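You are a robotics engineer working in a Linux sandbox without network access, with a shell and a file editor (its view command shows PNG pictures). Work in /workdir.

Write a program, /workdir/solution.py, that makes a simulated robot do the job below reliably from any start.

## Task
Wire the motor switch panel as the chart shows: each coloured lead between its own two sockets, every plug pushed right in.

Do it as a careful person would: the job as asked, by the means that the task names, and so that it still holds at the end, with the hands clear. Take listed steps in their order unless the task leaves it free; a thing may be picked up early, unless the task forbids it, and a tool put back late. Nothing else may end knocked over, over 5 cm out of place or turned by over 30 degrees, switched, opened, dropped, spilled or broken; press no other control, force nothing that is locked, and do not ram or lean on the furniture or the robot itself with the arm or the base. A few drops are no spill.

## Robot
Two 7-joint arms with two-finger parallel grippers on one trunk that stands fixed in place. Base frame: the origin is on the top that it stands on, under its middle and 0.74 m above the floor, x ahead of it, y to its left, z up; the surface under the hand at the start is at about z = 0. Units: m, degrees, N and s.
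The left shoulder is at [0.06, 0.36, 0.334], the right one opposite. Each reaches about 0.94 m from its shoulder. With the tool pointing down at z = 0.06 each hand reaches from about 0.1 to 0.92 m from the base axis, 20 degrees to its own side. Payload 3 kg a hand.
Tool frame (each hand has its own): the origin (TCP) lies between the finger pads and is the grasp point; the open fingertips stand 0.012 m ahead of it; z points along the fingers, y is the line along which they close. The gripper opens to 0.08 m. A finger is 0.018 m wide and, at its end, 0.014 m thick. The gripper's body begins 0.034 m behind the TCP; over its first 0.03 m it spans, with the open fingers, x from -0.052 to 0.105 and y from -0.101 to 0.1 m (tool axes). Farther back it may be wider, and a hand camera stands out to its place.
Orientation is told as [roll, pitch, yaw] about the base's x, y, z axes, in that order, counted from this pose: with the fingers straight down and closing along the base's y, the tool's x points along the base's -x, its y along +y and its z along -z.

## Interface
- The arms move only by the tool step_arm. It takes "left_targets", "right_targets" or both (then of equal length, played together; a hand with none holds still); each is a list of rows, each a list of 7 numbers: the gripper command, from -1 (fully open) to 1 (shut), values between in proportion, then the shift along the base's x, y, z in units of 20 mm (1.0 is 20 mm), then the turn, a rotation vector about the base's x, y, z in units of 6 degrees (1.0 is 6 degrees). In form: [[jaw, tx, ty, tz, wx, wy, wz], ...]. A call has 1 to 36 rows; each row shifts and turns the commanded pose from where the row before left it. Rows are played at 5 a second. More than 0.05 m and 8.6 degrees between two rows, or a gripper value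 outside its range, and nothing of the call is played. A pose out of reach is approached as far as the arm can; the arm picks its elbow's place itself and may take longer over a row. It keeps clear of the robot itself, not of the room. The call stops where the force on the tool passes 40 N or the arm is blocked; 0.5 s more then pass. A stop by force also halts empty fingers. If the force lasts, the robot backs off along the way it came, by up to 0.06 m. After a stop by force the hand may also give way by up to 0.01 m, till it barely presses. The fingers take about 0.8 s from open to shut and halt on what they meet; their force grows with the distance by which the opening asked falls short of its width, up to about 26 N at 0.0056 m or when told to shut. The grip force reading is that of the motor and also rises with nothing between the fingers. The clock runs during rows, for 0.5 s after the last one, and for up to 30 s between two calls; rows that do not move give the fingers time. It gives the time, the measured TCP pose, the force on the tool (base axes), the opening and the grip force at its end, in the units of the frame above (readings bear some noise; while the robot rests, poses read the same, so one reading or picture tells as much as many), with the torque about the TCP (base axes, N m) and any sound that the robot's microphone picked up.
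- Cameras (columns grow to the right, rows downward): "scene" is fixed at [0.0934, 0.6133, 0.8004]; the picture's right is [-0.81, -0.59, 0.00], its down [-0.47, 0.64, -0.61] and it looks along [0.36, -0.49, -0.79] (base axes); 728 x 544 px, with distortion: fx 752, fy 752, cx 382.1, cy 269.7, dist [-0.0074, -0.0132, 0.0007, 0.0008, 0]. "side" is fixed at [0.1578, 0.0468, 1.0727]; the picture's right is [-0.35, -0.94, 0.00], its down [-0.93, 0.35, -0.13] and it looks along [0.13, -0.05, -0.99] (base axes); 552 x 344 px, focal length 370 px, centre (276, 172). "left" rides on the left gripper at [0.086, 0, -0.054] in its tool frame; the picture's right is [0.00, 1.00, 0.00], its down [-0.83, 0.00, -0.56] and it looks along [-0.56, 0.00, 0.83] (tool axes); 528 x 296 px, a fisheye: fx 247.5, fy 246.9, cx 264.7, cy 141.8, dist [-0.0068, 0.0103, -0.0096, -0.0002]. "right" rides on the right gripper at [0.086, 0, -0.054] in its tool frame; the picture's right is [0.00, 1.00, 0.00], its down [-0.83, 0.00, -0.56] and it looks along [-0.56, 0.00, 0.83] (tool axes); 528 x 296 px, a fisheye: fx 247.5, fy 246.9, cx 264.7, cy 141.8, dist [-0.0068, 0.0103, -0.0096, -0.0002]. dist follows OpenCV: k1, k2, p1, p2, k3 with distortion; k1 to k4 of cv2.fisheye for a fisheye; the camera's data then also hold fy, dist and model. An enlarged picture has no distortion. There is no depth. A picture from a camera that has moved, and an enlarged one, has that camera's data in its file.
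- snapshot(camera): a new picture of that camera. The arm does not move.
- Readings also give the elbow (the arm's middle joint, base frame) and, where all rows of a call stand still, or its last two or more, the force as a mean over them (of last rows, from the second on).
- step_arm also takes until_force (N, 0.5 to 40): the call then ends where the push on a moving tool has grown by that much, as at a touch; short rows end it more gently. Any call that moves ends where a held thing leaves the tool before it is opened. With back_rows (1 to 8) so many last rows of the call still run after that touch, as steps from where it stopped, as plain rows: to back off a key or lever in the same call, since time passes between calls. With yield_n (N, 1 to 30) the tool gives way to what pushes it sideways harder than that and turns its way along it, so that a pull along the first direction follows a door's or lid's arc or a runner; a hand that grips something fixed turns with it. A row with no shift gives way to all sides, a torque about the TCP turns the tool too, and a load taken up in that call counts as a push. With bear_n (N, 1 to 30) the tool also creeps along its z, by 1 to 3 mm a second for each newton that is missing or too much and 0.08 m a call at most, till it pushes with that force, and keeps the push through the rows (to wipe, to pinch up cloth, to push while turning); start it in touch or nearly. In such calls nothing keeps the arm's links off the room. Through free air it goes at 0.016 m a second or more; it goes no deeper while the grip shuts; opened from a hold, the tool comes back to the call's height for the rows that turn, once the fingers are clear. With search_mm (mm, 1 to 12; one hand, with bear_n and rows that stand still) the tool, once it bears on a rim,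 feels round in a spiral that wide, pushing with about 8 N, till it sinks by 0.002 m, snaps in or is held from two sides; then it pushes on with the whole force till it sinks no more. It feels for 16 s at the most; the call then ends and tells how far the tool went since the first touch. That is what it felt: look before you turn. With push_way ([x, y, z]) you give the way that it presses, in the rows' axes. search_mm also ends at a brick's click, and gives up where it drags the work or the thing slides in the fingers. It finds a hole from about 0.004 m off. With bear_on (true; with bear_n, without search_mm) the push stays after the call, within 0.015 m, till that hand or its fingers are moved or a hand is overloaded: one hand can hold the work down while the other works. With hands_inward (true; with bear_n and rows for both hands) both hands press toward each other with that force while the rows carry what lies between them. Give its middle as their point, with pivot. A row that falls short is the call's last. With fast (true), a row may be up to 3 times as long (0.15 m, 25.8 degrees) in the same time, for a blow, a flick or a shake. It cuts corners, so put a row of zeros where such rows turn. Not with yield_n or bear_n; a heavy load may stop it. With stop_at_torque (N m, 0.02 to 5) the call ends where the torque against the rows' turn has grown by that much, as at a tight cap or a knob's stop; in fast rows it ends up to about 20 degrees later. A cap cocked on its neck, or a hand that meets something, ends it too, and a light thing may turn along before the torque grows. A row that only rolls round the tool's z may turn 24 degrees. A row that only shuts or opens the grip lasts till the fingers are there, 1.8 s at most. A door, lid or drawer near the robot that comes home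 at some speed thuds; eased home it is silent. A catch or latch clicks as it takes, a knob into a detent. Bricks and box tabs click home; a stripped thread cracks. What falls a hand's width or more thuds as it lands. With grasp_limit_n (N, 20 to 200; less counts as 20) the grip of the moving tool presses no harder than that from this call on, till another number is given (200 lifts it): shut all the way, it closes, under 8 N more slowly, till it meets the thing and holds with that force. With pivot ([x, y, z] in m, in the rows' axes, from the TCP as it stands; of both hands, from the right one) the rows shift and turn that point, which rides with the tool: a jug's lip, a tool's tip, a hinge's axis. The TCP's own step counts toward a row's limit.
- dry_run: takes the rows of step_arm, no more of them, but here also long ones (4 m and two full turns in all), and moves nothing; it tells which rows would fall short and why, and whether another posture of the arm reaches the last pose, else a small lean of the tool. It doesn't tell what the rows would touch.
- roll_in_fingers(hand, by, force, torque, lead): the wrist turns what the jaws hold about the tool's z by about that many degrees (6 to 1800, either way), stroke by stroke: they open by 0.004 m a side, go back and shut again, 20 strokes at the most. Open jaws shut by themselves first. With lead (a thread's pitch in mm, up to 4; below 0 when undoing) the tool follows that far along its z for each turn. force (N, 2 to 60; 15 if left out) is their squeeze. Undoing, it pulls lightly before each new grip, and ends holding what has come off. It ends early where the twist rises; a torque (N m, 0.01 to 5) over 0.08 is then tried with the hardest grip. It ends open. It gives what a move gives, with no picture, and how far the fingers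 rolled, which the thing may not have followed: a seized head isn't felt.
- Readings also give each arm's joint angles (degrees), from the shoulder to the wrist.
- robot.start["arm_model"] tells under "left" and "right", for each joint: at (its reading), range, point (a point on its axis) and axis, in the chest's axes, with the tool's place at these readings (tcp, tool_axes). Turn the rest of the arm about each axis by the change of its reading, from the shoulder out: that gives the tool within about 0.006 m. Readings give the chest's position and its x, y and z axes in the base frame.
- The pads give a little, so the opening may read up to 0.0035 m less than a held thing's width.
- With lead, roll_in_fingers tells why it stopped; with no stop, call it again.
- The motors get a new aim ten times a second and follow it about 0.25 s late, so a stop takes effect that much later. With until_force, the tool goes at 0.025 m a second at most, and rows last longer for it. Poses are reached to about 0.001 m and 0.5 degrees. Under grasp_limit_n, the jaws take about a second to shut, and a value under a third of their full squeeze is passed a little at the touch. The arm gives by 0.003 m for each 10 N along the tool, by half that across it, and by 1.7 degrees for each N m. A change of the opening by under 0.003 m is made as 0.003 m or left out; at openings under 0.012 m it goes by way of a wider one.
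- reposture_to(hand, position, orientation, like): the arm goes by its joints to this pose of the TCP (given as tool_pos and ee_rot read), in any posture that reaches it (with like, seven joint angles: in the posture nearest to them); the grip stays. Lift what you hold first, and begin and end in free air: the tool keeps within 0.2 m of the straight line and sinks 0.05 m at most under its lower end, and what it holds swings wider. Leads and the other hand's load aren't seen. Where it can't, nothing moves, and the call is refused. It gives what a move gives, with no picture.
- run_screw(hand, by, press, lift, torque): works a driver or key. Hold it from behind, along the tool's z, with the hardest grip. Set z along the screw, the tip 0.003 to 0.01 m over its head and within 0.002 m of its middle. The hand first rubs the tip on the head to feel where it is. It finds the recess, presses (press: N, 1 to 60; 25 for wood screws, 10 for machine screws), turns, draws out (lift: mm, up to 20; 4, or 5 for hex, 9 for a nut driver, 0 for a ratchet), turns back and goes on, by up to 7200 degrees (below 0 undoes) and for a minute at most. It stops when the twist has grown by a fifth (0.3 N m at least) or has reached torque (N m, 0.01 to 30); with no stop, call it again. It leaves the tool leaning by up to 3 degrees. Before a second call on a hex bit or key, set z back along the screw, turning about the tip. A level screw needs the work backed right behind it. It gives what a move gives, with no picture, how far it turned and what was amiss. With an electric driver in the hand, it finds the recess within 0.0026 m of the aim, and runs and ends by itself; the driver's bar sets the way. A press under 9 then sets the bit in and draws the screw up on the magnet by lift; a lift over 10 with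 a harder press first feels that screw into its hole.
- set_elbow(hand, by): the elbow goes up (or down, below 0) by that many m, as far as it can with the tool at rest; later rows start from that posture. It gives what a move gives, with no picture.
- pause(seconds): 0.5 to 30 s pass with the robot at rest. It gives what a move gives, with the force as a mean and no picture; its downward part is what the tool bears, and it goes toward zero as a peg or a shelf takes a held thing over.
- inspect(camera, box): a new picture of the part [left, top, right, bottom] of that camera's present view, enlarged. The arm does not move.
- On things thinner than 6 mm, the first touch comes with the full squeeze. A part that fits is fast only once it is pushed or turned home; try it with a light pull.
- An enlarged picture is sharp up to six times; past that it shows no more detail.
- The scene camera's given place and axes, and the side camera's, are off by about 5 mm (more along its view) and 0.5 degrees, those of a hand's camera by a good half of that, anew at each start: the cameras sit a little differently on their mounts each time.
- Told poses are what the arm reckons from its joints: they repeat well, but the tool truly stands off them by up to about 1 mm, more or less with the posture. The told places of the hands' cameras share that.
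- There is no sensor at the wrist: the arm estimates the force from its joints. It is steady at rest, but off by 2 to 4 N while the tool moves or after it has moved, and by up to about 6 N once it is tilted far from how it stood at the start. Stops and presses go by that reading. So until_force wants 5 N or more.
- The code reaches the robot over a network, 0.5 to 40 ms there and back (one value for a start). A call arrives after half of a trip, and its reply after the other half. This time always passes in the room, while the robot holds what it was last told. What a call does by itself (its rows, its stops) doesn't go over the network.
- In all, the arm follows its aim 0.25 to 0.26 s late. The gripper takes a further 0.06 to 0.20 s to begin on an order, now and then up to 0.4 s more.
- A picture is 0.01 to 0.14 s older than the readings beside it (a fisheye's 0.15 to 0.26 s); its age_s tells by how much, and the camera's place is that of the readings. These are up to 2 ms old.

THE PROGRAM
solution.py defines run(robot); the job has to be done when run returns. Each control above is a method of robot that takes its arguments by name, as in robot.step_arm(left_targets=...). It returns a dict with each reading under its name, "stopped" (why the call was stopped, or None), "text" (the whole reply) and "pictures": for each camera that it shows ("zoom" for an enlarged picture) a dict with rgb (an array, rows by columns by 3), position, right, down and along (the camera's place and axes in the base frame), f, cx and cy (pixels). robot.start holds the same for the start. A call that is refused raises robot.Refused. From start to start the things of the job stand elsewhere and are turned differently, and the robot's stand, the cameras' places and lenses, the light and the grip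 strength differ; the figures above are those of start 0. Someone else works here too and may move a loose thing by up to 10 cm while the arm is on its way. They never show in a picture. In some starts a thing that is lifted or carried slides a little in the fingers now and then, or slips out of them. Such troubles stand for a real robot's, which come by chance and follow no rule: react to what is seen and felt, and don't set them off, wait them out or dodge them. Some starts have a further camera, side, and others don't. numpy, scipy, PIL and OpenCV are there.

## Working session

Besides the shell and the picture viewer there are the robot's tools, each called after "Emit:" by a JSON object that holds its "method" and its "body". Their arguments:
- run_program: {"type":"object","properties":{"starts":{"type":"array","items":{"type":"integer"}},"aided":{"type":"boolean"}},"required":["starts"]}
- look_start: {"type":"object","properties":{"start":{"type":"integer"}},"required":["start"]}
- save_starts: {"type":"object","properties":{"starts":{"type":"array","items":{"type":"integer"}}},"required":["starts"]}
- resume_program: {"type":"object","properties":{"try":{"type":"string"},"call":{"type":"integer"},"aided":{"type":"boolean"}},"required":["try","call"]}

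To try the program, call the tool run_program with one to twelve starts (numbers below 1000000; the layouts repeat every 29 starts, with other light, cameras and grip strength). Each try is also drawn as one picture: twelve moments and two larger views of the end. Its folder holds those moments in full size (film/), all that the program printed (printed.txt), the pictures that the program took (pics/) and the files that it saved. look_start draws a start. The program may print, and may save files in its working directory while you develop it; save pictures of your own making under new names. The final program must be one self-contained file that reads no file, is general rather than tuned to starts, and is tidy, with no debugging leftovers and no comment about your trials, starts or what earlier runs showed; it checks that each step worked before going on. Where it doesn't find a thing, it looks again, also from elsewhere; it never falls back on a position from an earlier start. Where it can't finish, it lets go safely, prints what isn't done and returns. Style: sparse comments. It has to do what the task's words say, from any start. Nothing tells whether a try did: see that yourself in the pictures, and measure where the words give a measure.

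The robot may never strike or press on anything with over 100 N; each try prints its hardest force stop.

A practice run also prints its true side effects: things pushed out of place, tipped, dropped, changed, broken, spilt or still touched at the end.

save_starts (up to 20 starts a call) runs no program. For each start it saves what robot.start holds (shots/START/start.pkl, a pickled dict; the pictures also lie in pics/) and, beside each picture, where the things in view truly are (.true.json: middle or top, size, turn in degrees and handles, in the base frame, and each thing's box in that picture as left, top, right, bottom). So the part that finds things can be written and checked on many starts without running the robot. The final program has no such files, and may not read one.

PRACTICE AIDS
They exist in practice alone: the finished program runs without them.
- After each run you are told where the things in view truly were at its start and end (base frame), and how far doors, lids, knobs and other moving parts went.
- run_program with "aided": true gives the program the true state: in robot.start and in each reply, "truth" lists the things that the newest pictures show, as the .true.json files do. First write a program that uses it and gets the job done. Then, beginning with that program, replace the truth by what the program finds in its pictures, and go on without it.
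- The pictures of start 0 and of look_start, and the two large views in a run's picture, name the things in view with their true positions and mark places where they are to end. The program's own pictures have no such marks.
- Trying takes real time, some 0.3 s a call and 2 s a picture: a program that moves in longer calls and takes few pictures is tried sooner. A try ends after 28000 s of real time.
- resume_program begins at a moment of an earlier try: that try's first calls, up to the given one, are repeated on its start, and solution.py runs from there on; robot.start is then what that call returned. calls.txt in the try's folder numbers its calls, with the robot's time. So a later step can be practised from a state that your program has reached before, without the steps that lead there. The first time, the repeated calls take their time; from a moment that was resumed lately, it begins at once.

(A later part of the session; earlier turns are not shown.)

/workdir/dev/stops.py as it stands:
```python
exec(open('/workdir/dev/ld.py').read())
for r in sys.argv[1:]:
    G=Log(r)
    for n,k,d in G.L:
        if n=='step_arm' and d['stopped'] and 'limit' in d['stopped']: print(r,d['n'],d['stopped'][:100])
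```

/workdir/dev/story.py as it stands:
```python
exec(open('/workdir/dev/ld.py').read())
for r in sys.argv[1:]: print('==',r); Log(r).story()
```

Emit:
{"method": "run_program", "body": {"starts": [21,22,23,30,33,37,45,48,55,56,57,60], "aided": true}}

```text
start 21: the program ran to its end; ended at 617 s after 369 calls; force stops 1, the hardest at 40 N; side effects: none; picture: runs/027_start21/film.png
truly, at the start (base frame, m): yellow link lead middle [0.272, 0.184, 0.003]; yellow plug middle [0.344, 0.231, 0.006], turned -72.0 degrees; yellow plug middle [0.358, 0.187, 0.006], turned -72.0 degrees; green link lead middle [0.246, 0.101, 0.003]; green plug middle [0.325, 0.134, 0.006], turned -83.0 degrees; green plug middle [0.331, 0.088, 0.006], turned -83.0 degrees; blue link lead middle [0.268, -0.047, 0.003]; blue plug middle [0.381, 0.049, 0.006], turned -96.0 degrees; blue plug middle [0.358, -0.164, 0.006], turned -96.0 degrees; red link lead middle [0.283, -0.231, 0.003]; red plug middle [0.367, -0.216, 0.006], turned -96.0 degrees; red plug middle [0.363, -0.262, 0.006], turned -96.0 degrees; black link lead middle [0.286, -0.315, 0.003]; black plug middle [0.368, -0.341, 0.006], turned -123.0 degrees; black plug middle [0.343, -0.38, 0.006], turned -123.0 degrees; white link lead middle [0.329, 0.311, 0.003]
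truly, at the end (base frame, m): yellow link lead middle [0.341, -0.055, 0.033]; yellow plug middle [0.42, -0.022, 0.05], turned -90.0 degrees; yellow plug middle [0.42, -0.086, 0.05], turned -90.0 degrees; green link lead middle [0.352, -0.251, 0.036]; green plug middle [0.42, -0.302, 0.05], turned -90.0 degrees; green plug middle [0.42, -0.2, 0.05], turned -89.0 degrees; blue link lead middle [0.342, 0.03, 0.028]; blue plug middle [0.42, 0.182, 0.05], turned -90.0 degrees; blue plug middle [0.42, -0.124, 0.05], turned -90.0 degrees; red link lead middle [0.353, 0.167, 0.037]; red plug middle [0.42, 0.118, 0.05], turned -90.0 degrees; red plug middle [0.42, 0.22, 0.05], turned -89.0 degrees; black link lead middle [0.342, -0.213, 0.035]; black plug middle [0.42, -0.162, 0.05], turned -90.0 degrees; black plug middle [0.42, -0.264, 0.05], turned -89.0 degrees; white link lead middle [0.341, 0.048, 0.032]
Trying again: the white lead is not between the pads
Trying again: the white plug did not go home
All six leads are wired and every plug is right in.

start 22: the program ran to its end; ended at 466 s after 300 calls; force stops 1, the hardest at 40 N; side effects: none; picture: runs/027_start22/film.png
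truly, at the start (base frame, m): yellow link lead middle [0.25, 0.217, 0.003]; yellow plug middle [0.333, 0.237, 0.006], turned -92.0 degrees; yellow plug middle [0.332, 0.191, 0.006], turned -92.0 degrees; green link lead middle [0.266, 0.119, 0.003]; green plug middle [0.347, 0.147, 0.006], turned -86.0 degrees; green plug middle [0.35, 0.102, 0.006], turned -86.0 degrees; blue link lead middle [0.243, -0.021, 0.003]; blue plug middle [0.365, 0.064, 0.006], turned -101.0 degrees; blue plug middle [0.322, -0.147, 0.006], turned -101.0 degrees; red link lead middle [0.306, -0.224, 0.003]; red plug middle [0.388, -0.202, 0.006], turned -91.0 degrees; red plug middle [0.388, -0.248, 0.006], turned -91.0 degrees; black link lead middle [0.228, -0.316, 0.003]; black plug middle [0.305, -0.278, 0.006], turned -79.0 degrees; black plug middle [0.313, -0.324, 0.006], turned -79.0 degrees; white link lead middle [0.251, 0.3, 0.003]
truly, at the end (base frame, m): yellow link lead middle [0.34, -0.055, 0.034]; yellow plug middle [0.42, -0.022, 0.05], turned -90.0 degrees; yellow plug middle [0.42, -0.086, 0.05], turned -90.0 degrees; green link lead middle [0.352, -0.25, 0.036]; green plug middle [0.42, -0.302, 0.05], turned -90.0 degrees; green plug middle [0.42, -0.2, 0.05], turned -89.0 degrees; blue link lead middle [0.341, 0.03, 0.029]; blue plug middle [0.42, 0.182, 0.05], turned -90.0 degrees; blue plug middle [0.42, -0.124, 0.05], turned -90.0 degrees; red link lead middle [0.353, 0.167, 0.037]; red plug middle [0.42, 0.118, 0.05], turned -90.0 degrees; red plug middle [0.42, 0.22, 0.05], turned -90.0 degrees; black link lead middle [0.342, -0.212, 0.036]; black plug middle [0.42, -0.162, 0.05], turned -90.0 degrees; black plug middle [0.42, -0.264, 0.05], turned -89.0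 degrees; white link lead middle [0.34, 0.048, 0.036]
All six leads are wired and every plug is right in.

start 23: the program ran to its end; ended at 470 s after 299 calls; force stops 0; side effects: none; picture: runs/027_start23/film.png
truly, at the start (base frame, m): yellow link lead middle [0.242, 0.206, 0.003]; yellow plug middle [0.324, 0.233, 0.006], turned -87.0 degrees; yellow plug middle [0.326, 0.187, 0.006], turned -87.0 degrees; green link lead middle [0.253, 0.098, 0.003]; green plug middle [0.328, 0.138, 0.006], turned -77.0 degrees; green plug middle [0.338, 0.093, 0.006], turned -77.0 degrees; blue link lead middle [0.238, -0.037, 0.003]; blue plug middle [0.364, 0.042, 0.006], turned -104.0 degrees; blue plug middle [0.311, -0.166, 0.006], turned -104.0 degrees; red link lead middle [0.277, -0.247, 0.003]; red plug middle [0.353, -0.207, 0.006], turned -78.0 degrees; red plug middle [0.362, -0.252, 0.006], turned -78.0 degrees; black link lead middle [0.263, -0.348, 0.003]; black plug middle [0.348, -0.34, 0.006], turned -100.0 degrees; black plug middle [0.34, -0.385, 0.006], turned -100.0 degrees; white link lead middle [0.279, 0.362, 0.003]
truly, at the end (base frame, m): yellow link lead middle [0.341, -0.055, 0.033]; yellow plug middle [0.42, -0.022, 0.05], turned -90.0 degrees; yellow plug middle [0.42, -0.086, 0.05], turned -90.0 degrees; green link lead middle [0.353, -0.25, 0.035]; green plug middle [0.42, -0.302, 0.05], turned -90.0 degrees; green plug middle [0.42, -0.2, 0.05], turned -89.0 degrees; blue link lead middle [0.346, 0.031, 0.021]; blue plug middle [0.42, 0.182, 0.05], turned -90.0 degrees; blue plug middle [0.42, -0.124, 0.05], turned -90.0 degrees; red link lead middle [0.353, 0.167, 0.038]; red plug middle [0.42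, 0.118, 0.05], turned -90.0 degrees; red plug middle [0.42, 0.22, 0.05], turned -90.0 degrees; black link lead middle [0.342, -0.212, 0.036]; black plug middle [0.42, -0.162, 0.05], turned -90.0 degrees; black plug middle [0.42, -0.264, 0.05], turned -89.0 degrees; white link lead middle [0.34, 0.048, 0.036]
All six leads are wired and every plug is right in.

start 30: the program ran to its end; ended at 476 s after 304 calls; force stops 0; side effects: none; picture: runs/027_start30/film.png
truly, at the start (base frame, m): yellow link lead middle [0.217, 0.243, 0.003]; yellow plug middle [0.302, 0.25, 0.006], turned -101.0 degrees; yellow plug middle [0.293, 0.204, 0.006], turned -101.0 degrees; green link lead middle [0.161, 0.089, 0.003]; green plug middle [0.229, 0.141, 0.006], turned -68.0 degrees; green plug middle [0.247, 0.099, 0.006], turned -68.0 degrees; blue link lead middle [0.181, -0.048, 0.003]; blue plug middle [0.295, 0.047, 0.006], turned -96.0 degrees; blue plug middle [0.272, -0.166, 0.006], turned -96.0 degrees; red link lead middle [0.224, -0.245, 0.003]; red plug middle [0.303, -0.213, 0.006], turned -84.0 degrees; red plug middle [0.308, -0.258, 0.006], turned -83.0 degrees; black link lead middle [0.225, -0.326, 0.003]; black plug middle [0.31, -0.314, 0.006], turned -98.0 degrees; black plug middle [0.304, -0.36, 0.006], turned -97.0 degrees; white link lead middle [0.245, 0.338, 0.003]
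truly, at the end (base frame, m): yellow link lead middle [0.29, -0.054, 0.034]; yellow plug middle [0.37, -0.022, 0.05], turned -90.0 degrees; yellow plug middle [0.37, -0.086, 0.05], turned -90.0 degrees; green link lead middle [0.302, -0.25, 0.034]; green plug middle [0.37, -0.302, 0.05], turned -90.0 degrees; green plug middle [0.37, -0.2, 0.05], turned -89.0 degrees; blue link lead middle [0.292, 0.029, 0.028]; blue plug middle [0.37, 0.182, 0.05], turned -90.0 degrees; blue plug middle [0.37, -0.124, 0.05], turned -90.0 degrees; red link lead middle [0.303, 0.167, 0.038]; red plug middle [0.37, 0.118, 0.05], turned -91.0 degrees; red plug middle [0.37, 0.22, 0.05], turned -90.0 degrees; black link lead middle [0.292, -0.213, 0.035]; black plug middle [0.37, -0.162, 0.05], turned -90.0 degrees; black plug middle [0.37, -0.264, 0.05], turned -90.0 degrees; white link lead middle [0.29, 0.048, 0.036]
All six leads are wired and every plug is right in.

start 33: the program ran to its end; ended at 500 s after 316 calls; force stops 0; side effects: none; picture: runs/027_start33/film.png
truly, at the start (base frame, m): yellow link lead middle [0.214, 0.219, 0.003]; yellow plug middle [0.299, 0.223, 0.006], turned -102.0 degrees; yellow plug middle [0.29, 0.178, 0.006], turned -102.0 degrees; green link lead middle [0.292, 0.142, 0.003]; green plug middle [0.368, 0.181, 0.006], turned -78.0 degrees; green plug middle [0.377, 0.136, 0.006], turned -78.0 degrees; blue link lead middle [0.255, -0.051, 0.003]; blue plug middle [0.344, 0.068, 0.006], turned -84.0 degrees; blue plug middle [0.369, -0.146, 0.006], turned -84.0 degrees; red link lead middle [0.198, -0.109, 0.004]; red plug middle [0.279, -0.08, 0.006], turned -86.0 degrees; red plug middle [0.281, -0.126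, 0.006], turned -85.0 degrees; black link lead middle [0.282, -0.241, 0.003]; black plug middle [0.367, -0.236, 0.006], turned -102.0 degrees; black plug middle [0.358, -0.281, 0.006], turned -101.0 degrees; white link lead middle [0.249, 0.319, 0.003]
truly, at the end (base frame, m): yellow link lead middle [0.342, -0.055, 0.031]; yellow plug middle [0.42, -0.022, 0.05], turned -90.0 degrees; yellow plug middle [0.42, -0.086, 0.05], turned -90.0 degrees; green link lead middle [0.352, -0.249, 0.036]; green plug middle [0.42, -0.302, 0.05], turned -90.0 degrees; green plug middle [0.42, -0.2, 0.05], turned -90.0 degrees; blue link lead middle [0.342, 0.03, 0.028]; blue plug middle [0.42, 0.182, 0.05], turned -90.0 degrees; blue plug middle [0.42, -0.124, 0.05], turned -90.0 degrees; red link lead middle [0.353, 0.168, 0.037]; red plug middle [0.42, 0.118, 0.05], turned -91.0 degrees; red plug middle [0.42, 0.22, 0.05], turned -90.0 degrees; black link lead middle [0.342, -0.213, 0.036]; black plug middle [0.42, -0.162, 0.05], turned -90.0 degrees; black plug middle [0.42, -0.264, 0.05], turned -90.0 degrees; white link lead middle [0.34, 0.048, 0.035]
All six leads are wired and every plug is right in.

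start 37: the program ran to its end; ended at 1144 s after 689 calls; force stops 0; side effects: none; picture: runs/027_start37/film.png
truly, at the start (base frame, m): yellow link lead middle [0.203, 0.155, 0.003]; yellow plug middle [0.284, 0.181, 0.006], turned -87.0 degrees; yellow plug middle [0.286, 0.138, 0.006], turned -85.0 degrees; green link lead middle [0.288, 0.104, 0.003]; green plug middle [0.365, 0.141, 0.006], turned -79.0 degrees; green plug middle [0.373, 0.096, 0.006], turned -80.0 degrees; blue link lead middle [0.227, -0.053, 0.003]; blue plug middle [0.303, 0.075, 0.006], turned -77.0 degrees; blue plug middle [0.351, -0.134, 0.006], turned -77.0 degrees; red link lead middle [0.284, -0.24, 0.005]; red plug middle [0.356, -0.191, 0.006], turned -68.0 degrees; red plug middle [0.366, -0.23, 0.006], turned -68.0 degrees; black link lead middle [0.29, -0.296, 0.004]; black plug middle [0.368, -0.329, 0.006], turned -125.0 degrees; black plug middle [0.349, -0.355, 0.006], turned -120.0 degrees; white link lead middle [0.347, 0.326, 0.003]
truly, at the end (base frame, m): yellow link lead middle [0.342, -0.056, 0.031]; yellow plug middle [0.42, -0.022, 0.05], turned -89.0 degrees; yellow plug middle [0.42, -0.086, 0.05], turned -90.0 degrees; green link lead middle [0.352, -0.25, 0.036]; green plug middle [0.42, -0.302, 0.05], turned -90.0 degrees; green plug middle [0.42, -0.2, 0.05], turned -89.0 degrees; blue link lead middle [0.342, 0.03, 0.028]; blue plug middle [0.42, 0.182, 0.05], turned -89.0 degrees; blue plug middle [0.42, -0.124, 0.05], turned -90.0 degrees; red link lead middle [0.354, 0.167, 0.037]; red plug middle [0.42, 0.118, 0.05], turned -90.0 degrees; red plug middle [0.42, 0.22, 0.05], turned -90.0 degrees; black link lead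 middle [0.343, -0.213, 0.035]; black plug middle [0.42, -0.264, 0.05], turned 91.0 degrees; black plug middle [0.42, -0.162, 0.05], turned 90.0 degrees; white link lead middle [0.34, 0.049, 0.035]
Trying again: the fingers met something beside the yellow lead
Trying again: the fingers met something beside the black lead
All six leads are wired and every plug is right in.

start 45: the program ran to its end; ended at 505 s after 323 calls; force stops 0; side effects: none; picture: runs/027_start45/film.png
truly, at the start (base frame, m): yellow link lead middle [0.249, 0.244, 0.003]; yellow plug middle [0.334, 0.249, 0.006], turned -102.0 degrees; yellow plug middle [0.324, 0.204, 0.006], turned -102.0 degrees; green link lead middle [0.249, 0.019, 0.006]; green plug middle [0.335, 0.007, 0.006], turned -110.0 degrees; green plug middle [0.318, -0.025, 0.006], turned -105.0 degrees; blue link lead middle [0.27, -0.051, 0.003]; blue plug middle [0.366, 0.063, 0.006], turned -86.0 degrees; blue plug middle [0.379, -0.152, 0.006], turned -86.0 degrees; red link lead middle [0.287, -0.251, 0.003]; red plug middle [0.361, -0.208, 0.006], turned -76.0 degrees; red plug middle [0.372, -0.253, 0.006], turned -76.0 degrees; black link lead middle [0.224, -0.34, 0.003]; black plug middle [0.304, -0.308, 0.006], turned -83.0 degrees; black plug middle [0.309, -0.353, 0.006], turned -83.0 degrees; white link lead middle [0.375, 0.331, 0.003]
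truly, at the end (base frame, m): yellow link lead middle [0.34, -0.054, 0.034]; yellow plug middle [0.42, -0.022, 0.05], turned -90.0 degrees; yellow plug middle [0.42, -0.086, 0.05], turned -90.0 degrees; green link lead middle [0.353, -0.249, 0.036]; green plug middle [0.42, -0.302, 0.05], turned -90.0 degrees; green plug middle [0.42, -0.2, 0.05], turned -89.0 degrees; blue link lead middle [0.343, 0.029, 0.027]; blue plug middle [0.42, 0.182, 0.05], turned -90.0 degrees; blue plug middle [0.42, -0.124, 0.05], turned -91.0 degrees; red link lead middle [0.353, 0.167, 0.038]; red plug middle [0.42, 0.118, 0.05], turned -91.0 degrees; red plug middle [0.42, 0.22, 0.05], turned -90.0 degrees; black link lead middle [0.342, -0.212, 0.035]; black plug middle [0.42, -0.162, 0.05], turned -90.0 degrees; black plug middle [0.42, -0.264, 0.05], turned -89.0 degrees; white link lead middle [0.34, 0.048, 0.034]
All six leads are wired and every plug is right in.

start 48: the program ran to its end; ended at 506 s after 315 calls; force stops 0; side effects: none; picture: runs/027_start48/film.png
truly, at the start (base frame, m): yellow link lead middle [0.242, 0.23, 0.003]; yellow plug middle [0.327, 0.243, 0.006], turned -97.0 degrees; yellow plug middle [0.321, 0.198, 0.006], turned -97.0 degrees; green link lead middle [0.23, 0.105, 0.003]; green plug middle [0.304, 0.149, 0.006], turned -74.0 degrees; green plug middle [0.316, 0.105, 0.006], turned -74.0 degrees; blue link lead middle [0.234, -0.009, 0.003]; blue plug middle [0.376, 0.035, 0.006], turned -119.0 degrees; blue plug middle [0.271, -0.152, 0.006], turned -119.0 degrees; red link lead middle [0.308, -0.166, 0.003]; red plug middle [0.38, -0.115, 0.006], turned -85.0 degrees; red plug middle [0.384, -0.161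, 0.006], turned -85.0 degrees; black link lead middle [0.269, -0.367, 0.003]; black plug middle [0.343, -0.323, 0.006], turned -75.0 degrees; black plug middle [0.355, -0.367, 0.006], turned -75.0 degrees; white link lead middle [0.387, 0.422, 0.003]
truly, at the end (base frame, m): yellow link lead middle [0.34, -0.054, 0.034]; yellow plug middle [0.42, -0.022, 0.05], turned -90.0 degrees; yellow plug middle [0.42, -0.086, 0.05], turned -90.0 degrees; green link lead middle [0.352, -0.25, 0.035]; green plug middle [0.42, -0.302, 0.05], turned -91.0 degrees; green plug middle [0.42, -0.2, 0.05], turned -89.0 degrees; blue link lead middle [0.343, 0.026, 0.027]; blue plug middle [0.42, 0.182, 0.05], turned -90.0 degrees; blue plug middle [0.42, -0.124, 0.05], turned -90.0 degrees; red link lead middle [0.359, 0.153, 0.031]; red plug middle [0.42, 0.118, 0.05], turned -91.0 degrees; red plug middle [0.42, 0.22, 0.05], turned -90.0 degrees; black link lead middle [0.342, -0.212, 0.036]; black plug middle [0.42, -0.162, 0.05], turned -90.0 degrees; black plug middle [0.42, -0.264, 0.05], turned -90.0 degrees; white link lead middle [0.34, 0.048, 0.034]
All six leads are wired and every plug is right in.

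start 55: the program ran to its end; ended at 527 s after 319 calls; force stops 0; side effects: none; picture: runs/027_start55/film.png
truly, at the start (base frame, m): yellow link lead middle [0.24, 0.339, 0.003]; yellow plug middle [0.31, 0.388, 0.006], turned -70.0 degrees; yellow plug middle [0.326, 0.345, 0.006], turned -72.0 degrees; green link lead middle [0.217, 0.286, 0.005]; green plug middle [0.295, 0.262, 0.006], turned -120.0 degrees; green plug middle [0.29, 0.246, 0.006], turned -105.0 degrees; blue link lead middle [0.261, 0.133, 0.003]; blue plug middle [0.375, 0.249, 0.006], turned -93.0 degrees; blue plug middle [0.365, 0.034, 0.006], turned -93.0 degrees; red link lead middle [0.223, -0.033, 0.003]; red plug middle [0.296, 0.012, 0.006], turned -74.0 degrees; red plug middle [0.309, -0.032, 0.006], turned -74.0 degrees; black link lead middle [0.313, -0.247, 0.003]; black plug middle [0.383, -0.198, 0.006], turned -70.0 degrees; black plug middle [0.399, -0.241, 0.006], turned -70.0 degrees; white link lead middle [0.346, 0.532, 0.003]
truly, at the end (base frame, m): yellow link lead middle [0.341, 0.096, 0.033]; yellow plug middle [0.42, 0.128, 0.05], turned -90.0 degrees; yellow plug middle [0.42, 0.064, 0.05], turned -90.0 degrees; green link lead middle [0.352, -0.099, 0.036]; green plug middle [0.42, -0.152, 0.05], turned -90.0 degrees; green plug middle [0.42, -0.05, 0.05], turned -90.0 degrees; blue link lead middle [0.338, 0.172, 0.025]; blue plug middle [0.42, 0.332, 0.05], turned -90.0 degrees; blue plug middle [0.42, 0.026, 0.05], turned -90.0 degrees; red link lead middle [0.353, 0.318, 0.036]; red plug middle [0.42, 0.268, 0.05], turned -91.0 degrees; red plug middle [0.42, 0.37, 0.05], turned -90.0 degrees; black link lead middle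 [0.342, -0.063, 0.035]; black plug middle [0.42, -0.012, 0.05], turned -90.0 degrees; black plug middle [0.42, -0.114, 0.05], turned -90.0 degrees; white link lead middle [0.34, 0.198, 0.034]
All six leads are wired and every plug is right in.

start 56: the program ran to its end; ended at 467 s after 307 calls; force stops 0; side effects: none; picture: runs/027_start56/film.png
truly, at the start (base frame, m): yellow link lead middle [0.221, 0.317, 0.003]; yellow plug middle [0.304, 0.337, 0.006], turned -92.0 degrees; yellow plug middle [0.303, 0.291, 0.006], turned -92.0 degrees; green link lead middle [0.225, 0.214, 0.003]; green plug middle [0.304, 0.249, 0.006], turned -78.0 degrees; green plug middle [0.305, 0.22, 0.006], turned -70.0 degrees; blue link lead middle [0.201, 0.055, 0.003]; blue plug middle [0.315, 0.142, 0.006], turned -101.0 degrees; blue plug middle [0.29, -0.06, 0.006], turned -96.0 degrees; red link lead middle [0.233, -0.155, 0.003]; red plug middle [0.302, -0.105, 0.006], turned -70.0 degrees; red plug middle [0.318, -0.148, 0.006], turned -70.0 degrees; black link lead middle [0.248, -0.233, 0.003]; black plug middle [0.332, -0.214, 0.006], turned -93.0 degrees; black plug middle [0.329, -0.26, 0.006], turned -93.0 degrees; white link lead middle [0.332, 0.486, 0.003]
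truly, at the end (base frame, m): yellow link lead middle [0.291, 0.045, 0.033]; yellow plug middle [0.37, 0.078, 0.05], turned -90.0 degrees; yellow plug middle [0.37, 0.014, 0.05], turned -90.0 degrees; green link lead middle [0.302, -0.149, 0.037]; green plug middle [0.37, -0.202, 0.05], turned -90.0 degrees; green plug middle [0.37, -0.1, 0.05], turned -89.0 degrees; blue link lead middle [0.292, 0.13, 0.028]; blue plug middle [0.37, 0.282, 0.05], turned -90.0 degrees; blue plug middle [0.37, -0.024, 0.05], turned -90.0 degrees; red link lead middle [0.303, 0.267, 0.035]; red plug middle [0.37, 0.218, 0.05], turned -91.0 degrees; red plug middle [0.37, 0.32, 0.05], turned -90.0 degrees; black link lead middle [0.292, -0.112, 0.034]; black plug middle [0.37, -0.062, 0.05], turned -90.0 degrees; black plug middle [0.37, -0.164, 0.05], turned -89.0 degrees; white link lead middle [0.29, 0.148, 0.034]
All six leads are wired and every plug is right in.

start 57: the program ran to its end; ended at 464 s after 299 calls; force stops 0; side effects: none; picture: runs/027_start57/film.png
truly, at the start (base frame, m): yellow link lead middle [0.279, 0.287, 0.003]; yellow plug middle [0.367, 0.294, 0.006], turned -106.0 degrees; yellow plug middle [0.354, 0.25, 0.006], turned -106.0 degrees; green link lead middle [0.276, 0.182, 0.003]; green plug middle [0.359, 0.201, 0.006], turned -93.0 degrees; green plug middle [0.357, 0.155, 0.006], turned -93.0 degrees; blue link lead middle [0.252, 0.016, 0.003]; blue plug middle [0.351, 0.126, 0.006], turned -88.0 degrees; blue plug middle [0.357, -0.089, 0.006], turned -88.0 degrees; red link lead middle [0.224, -0.176, 0.003]; red plug middle [0.302, -0.141, 0.006], turned -82.0 degrees; red plug middle [0.308, -0.187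, 0.006], turned -82.0 degrees; black link lead middle [0.295, -0.285, 0.003]; black plug middle [0.379, -0.269, 0.006], turned -94.0 degrees; black plug middle [0.376, -0.315, 0.006], turned -94.0 degrees; white link lead middle [0.211, 0.347, 0.003]
truly, at the end (base frame, m): yellow link lead middle [0.341, -0.011, 0.035]; yellow plug middle [0.42, 0.028, 0.05], turned -90.0 degrees; yellow plug middle [0.42, -0.036, 0.05], turned -90.0 degrees; green link lead middle [0.352, -0.2, 0.036]; green plug middle [0.42, -0.252, 0.05], turned -91.0 degrees; green plug middle [0.42, -0.15, 0.05], turned -90.0 degrees; blue link lead middle [0.342, 0.079, 0.028]; blue plug middle [0.42, 0.232, 0.05], turned -90.0 degrees; blue plug middle [0.42, -0.074, 0.05], turned -90.0 degrees; red link lead middle [0.353, 0.218, 0.038]; red plug middle [0.42, 0.168, 0.05], turned -91.0 degrees; red plug middle [0.42, 0.27, 0.05], turned -90.0 degrees; black link lead middle [0.342, -0.162, 0.036]; black plug middle [0.42, -0.112, 0.05], turned -90.0 degrees; black plug middle [0.42, -0.214, 0.05], turned -90.0 degrees; white link lead middle [0.34, 0.098, 0.035]
All six leads are wired and every plug is right in.

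start 60: the program ran to its end; ended at 505 s after 319 calls; force stops 0; side effects: none; picture: runs/027_start60/film.png
truly, at the start (base frame, m): yellow link lead middle [0.229, 0.11, 0.003]; yellow plug middle [0.31, 0.14, 0.006], turned -85.0 degrees; yellow plug middle [0.314, 0.094, 0.006], turned -85.0 degrees; green link lead middle [0.288, 0.048, 0.003]; green plug middle [0.373, 0.061, 0.006], turned -96.0 degrees; green plug middle [0.367, 0.015, 0.006], turned -96.0 degrees; blue link lead middle [0.242, -0.149, 0.003]; blue plug middle [0.331, -0.03, 0.006], turned -83.0 degrees; blue plug middle [0.358, -0.243, 0.006], turned -83.0 degrees; red link lead middle [0.245, -0.327, 0.003]; red plug middle [0.329, -0.31, 0.006], turned -94.0 degrees; red plug middle [0.325, -0.356, 0.006], turned -94.0 degrees; black link lead middle [0.219, -0.408, 0.003]; black plug middle [0.304, -0.393, 0.006], turned -95.0 degrees; black plug middle [0.3, -0.438, 0.006], turned -95.0 degrees; white link lead middle [0.392, 0.273, 0.003]
truly, at the end (base frame, m): yellow link lead middle [0.341, -0.156, 0.032]; yellow plug middle [0.42, -0.122, 0.05], turned -90.0 degrees; yellow plug middle [0.42, -0.186, 0.05], turned -90.0 degrees; green link lead middle [0.352, -0.35, 0.033]; green plug middle [0.42, -0.402, 0.05], turned -90.0 degrees; green plug middle [0.42, -0.3, 0.05], turned -89.0 degrees; blue link lead middle [0.342, -0.07, 0.028]; blue plug middle [0.42, 0.082, 0.05], turned -90.0 degrees; blue plug middle [0.42, -0.224, 0.05], turned -90.0 degrees; red link lead middle [0.353, 0.067, 0.037]; red plug middle [0.42, 0.018, 0.05], turned -90.0 degrees; red plug middle [0.42, 0.12, 0.05], turned -90.0 degrees; black link lead middle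 [0.342, -0.312, 0.034]; black plug middle [0.42, -0.262, 0.05], turned -90.0 degrees; black plug middle [0.42, -0.364, 0.05], turned -89.0 degrees; white link lead middle [0.342, -0.052, 0.03]
All six leads are wired and every plug is right in.
```

```bash
cd /workdir; python3 dev/stops.py 027_start21 027_start22; python3 dev/story.py 027_start37 027_start21 | cut -c1-150
```

```text
027_start21 144 stopped in row 2 (right hand): the force on the tool passed its limit at 40 N (the readings are from
027_start22 261 stopped in row 5 (left hand): the force on the tool passed its limit at 40 N (the readings are from 
== 027_start37
#15 t=20 yellow park right plug [-141.  180.] 5 hand 5 0.0 goal [  71. -590.] side 1 cost 8.0
     # 17 trouble {'text': 'the fingers met something beside the yellow lead'}
#24 t=37 yellow park right plug [-142.  224.] 3 hand 3 0.0 goal [  71. -530.] side -1 cost 4.1
#41 t=73 green park left plug [-64. 183.] 11 hand 11 0.0 goal [ 71. 620.] side -1 cost 10.1
#57 t=105 blue -> 7 left plug [-79. -92.] 13 hand 13 0.0 goal  side 1 cost 0.4
#76 t=129 blue -> 1 right plug [-124.  118.] 12 hand 12 0.0 goal  side -1 cost 0.2
#95 t=157 yellow -> 6 right plug [  57. -590.] -6 hand -6 0.0 goal  side 1 cost 0.6
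#116 t=194 yellow -> 5 left plug [-36.  23.] 13 hand 1 -0.25 goal  side -1 cost 3.7
     #121 fit d=[ 2.8  0.1 -0.5] rise -12.3 q 0.66 ring [ 0.6 -0.5] 0.56 err [ 3.37 -0.4  -2.16] tilt 78 yaw 5
#136 t=224 white -> 4 right plug [  8. 357.] 8 hand -9 -0.25 goal  side 1 cost 6.1
     #143 fit d=[-1.8 -0.1  0.1] rise -3.9 q 0.57 ring [0.8 0.4] 0.56 
     # 147 STOP/heard stopped in row 5 (right hand): it sank and bears again, or is held from two sides; the com None
       search 7.3  F [3.1, 1.1, 0.2] w 0.0106
       push 17.8 False F [-18.0, -2.8, -0.2] w 0.0101
#162 t=268 white -> 3 right plug [-44. 133.] 20 hand 3 -0.13 goal  side -1 cost 3.0
#181 t=295 red -> 0 left plug [ -65. -188.] 22 hand 22 0.0 goal  side 1 cost 3.2
#202 t=332 red -> 2 right plug [-45. 337.] 29 hand 6 -0.25 goal  side -1 cost 3.1
#221 t=361 black -> 8 left plug [ -70. -295.] -40 hand -23 -0.25 goal  side -1 cost 10.1
     #229 fit d=[-11.2   0.1  -0. ] rise -1.4 q 0.78 ring [ 0.7 -0.9] 0.54 err [-2.12 -0.19  0.18] tilt 87 yaw 181
#240 t=393 black -> 8 left seated [ -10. -121.] 0 hand 0 0.0 goal  side -1 cost 14.2
     # 245 STOP/heard None pop
#260 t=428 black -> 10 left seated [ -10. -121.] 0 hand 0 -0.25 goal  side -1 cost 16.8
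     # 265 STOP/heard None pop
#280 t=464 black -> 10 left seated [ -10. -223.] 0 hand 0 -0.25 goal  side -1 cost 16.8
     # 285 STOP/heard None pop
     # 293 STOP/heard stopped in row 5 (left hand): it sank and bears again, or is held from two sides; the comm None
       search 9.0  F [-1.7, -0.6, -0.5] w 0.0101
#301 t=504 black -> 10 left seated [ -10. -223.] 0 hand 0 -0.25 goal  side -1 cost 19.8
     # 306 STOP/heard None pop
#320 t=540 black -> 8 left seated [ -10. -223.] 0 hand 0 -0.25 goal  side -1 cost 21.1
     # 325 STOP/heard None pop
#340 t=575 black -> 8 left seated [ -10. -121.] 0 hand 0 0.0 goal  side -1 cost 20.2
     # 345 STOP/heard None pop
#360 t=610 black -> 8 left seated [ -10. -121.] 0 hand 0 0.0 goal  side -1 cost 23.2
     # 365 STOP/heard None pop
#380 t=644 black -> 10 left seated [ -10. -121.] 0 hand 0 -0.25 goal  side -1 cost 25.8
     # 385 STOP/heard None pop
#400 t=680 black -> 10 left seated [ -10. -223.] 0 hand 0 -0.25 goal  side -1 cost 25.8
     # 405 STOP/heard None pop
#420 t=716 black -> 10 left seated [ -10. -223.] 0 hand 0 -0.25 goal  side -1 cost 28.8
     # 425 STOP/heard None pop
#440 t=752 black -> 8 left seated [ -10. -223.] 0 hand 0 -0.25 goal  side -1 cost 30.1
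     # 445 STOP/heard None pop
#461 t=788 black -> 8 left seated [ -10. -121.] 0 hand 0 0.0 goal  side -1 cost 29.2
     # 466 STOP/heard None pop
     # 474 STOP/heard stopped in row 5 (left hand): it sank and bears again, or is held from two sides; the comm None
       search 11.4  F [-1.9, -1.0, 0.3] w 0.0101
#482 t=827 black -> 8 left seated [ -10. -121.] 0 hand 0 0.0 goal  side -1 cost 32.2
     # 487 STOP/heard None pop
     # 507 STOP/heard None pop
#518 t=893 black -> 10 right plug [  71. -526.] -27 hand -27 -0.25 goal  side -1 cost 27.9
#521 t=899 black -> 10 right plug [  70. -523.] -27 hand -27 -0.25 goal  side -1 cost 27.6
     # 523 trouble {'text': 'the fingers met something beside the black lead'}
#531 t=915 black -> 10 right plug [  71. -545.] 8 hand 8 -0.25 goal  side 1 cost 29.5
#554 t=959 black park left plug [ -74. -118.] 44 hand 39 -0.13 goal [ -82. -173.] side -1 cost 10.9
#568 t=979 black park left plug [ -46. -141.] 22 hand 5 -0.25 goal [ -83. -153.] side -1 cost 15.6
#582 t=999 black park left plug [ -60. -133.] 31 hand 9 0.0 goal [ -99. -153.] side -1 cost 19.7
#596 t=1020 black park left plug [ -81. -131.] 40 hand 35 -0.13 goal [ -82. -173.] side -1 cost 23.0
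#610 t=1041 black -> 8 left plug [ -50. -144.] 19 hand 7 -0.13 goal  side -1 cost 25.6
       push 12.9 False F [-27.5, 6.4, 5.1] w 0.0101
#633 t=1072 green -> 11 left plug [ 78. 620.] -5 hand -5 -0.25 goal  side -1 cost 5.6
       push 11.7 False F [-21.9, 7.5, 1.2] w 0.0103
#660 t=1120 green -> 9 left plug [ -48. -342.] -23 hand -6 -0.25 goal  side 1 cost 5.1
== 027_start21
#15 t=19 yellow park right plug [-69. 229.] 18 hand 18 0.0 goal [  71. -590.] side 1 cost 2.2
#32 t=55 green park left plug [-104.  175.] 8 hand 8 0.2 goal [ 73. 620.] side -1 cost 10.7
#48 t=87 blue -> 7 left plug [ -71. -124.] -6 hand -6 0.0 goal  side 1 cost 1.1
#66 t=112 blue -> 1 right plug [-47.  92.] -6 hand -6 -0.25 goal  side -1 cost 1.5
#85 t=140 yellow -> 6 right plug [  80. -591.] 7 hand 7 0.0 goal  side 1 cost 0.6
#108 t=183 yellow -> 5 left plug [-51.  29.] 26 hand 3 0.0 goal  side -1 cost 3.1
#127 t=210 white -> 4 right plug [-17. 382.] 36 hand 1 -0.13 goal  side 1 cost 5.2
     #134 fit d=[6.8 0.6 2.4] rise 7.8 q 0.54 ring [0.5 0.6] 0.50 
       search 6.9  F [-8.6, -3.1, 1.5] w 0.0106
       push 31.4 False F [-4.7, -2.0, 2.8] w 0.0103
     # 142 trouble {'text': 'the white lead is not between the pads'}
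     # 144 STOP/heard stopped in row 2 (right hand): the force on the tool passed its limit at 40 N (the reading None
#151 t=267 white -> 4 left plug [-27.  62.] 4 hand -2 -0.32 goal  side 1 cost 6.2
     #158 fit d=[-1.8 -0.1 -2. ] rise -15.5 q 0.50 ring [0.1 0.1] 0.58 
       search 1.7  F [-8.7, 2.2, -1.6] w 0.0102
     #166 fit d=[ 0.  -0.4 -0.2] rise -6.1 q 0.57 ring [ 0.  -0.1] 0.58 
       search 2.8  F [-7.1, 2.1, -0.9] w 0.0102
     # 173 trouble {'text': 'the white plug did not go home'}
#193 t=355 white -> 4 right plug [-90.  57.] -10 hand -10 0.0 goal  side 1 cost 8.7
     #201 fit d=[-1.5  0.6  0.1] rise -5.3 q 0.52 ring [0.5 0.5] 0.46 
#215 t=391 white -> 3 right plug [-64. 108.] 8 hand 8 0.0 goal  side -1 cost 0.1
#233 t=417 red -> 0 left plug [ -68. -221.] -6 hand -6 0.0 goal  side 1 cost 3.2
#254 t=454 red -> 2 right plug [-45. 338.] 26 hand 9 -0.25 goal  side -1 cost 3.6
#273 t=482 black -> 8 left plug [ -63. -300.] -33 hand -33 -0.25 goal  side -1 cost 1.8
#294 t=517 black -> 10 left plug [ -44. -195.] -24 hand -7 -0.25 goal  side 1 cost 3.6
#313 t=544 green -> 11 left plug [ 80. 620.] -6 hand -6 -0.25 goal  side -1 cost 5.5
     #321 fit d=[ 1.   0.4 -0. ] rise -2.6 q 0.73 ring [ 0.4 -0.4] 0.53 err [ 0.66  0.23 -0.15] tilt 87 yaw 0
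       push 11.7 False F [-25.3, 8.9, 0.5] w 0.0103
#340 t=593 green -> 9 left plug [ -50. -343.] -26 hand -9 -0.25 goal  side 1 cost 4.7
```

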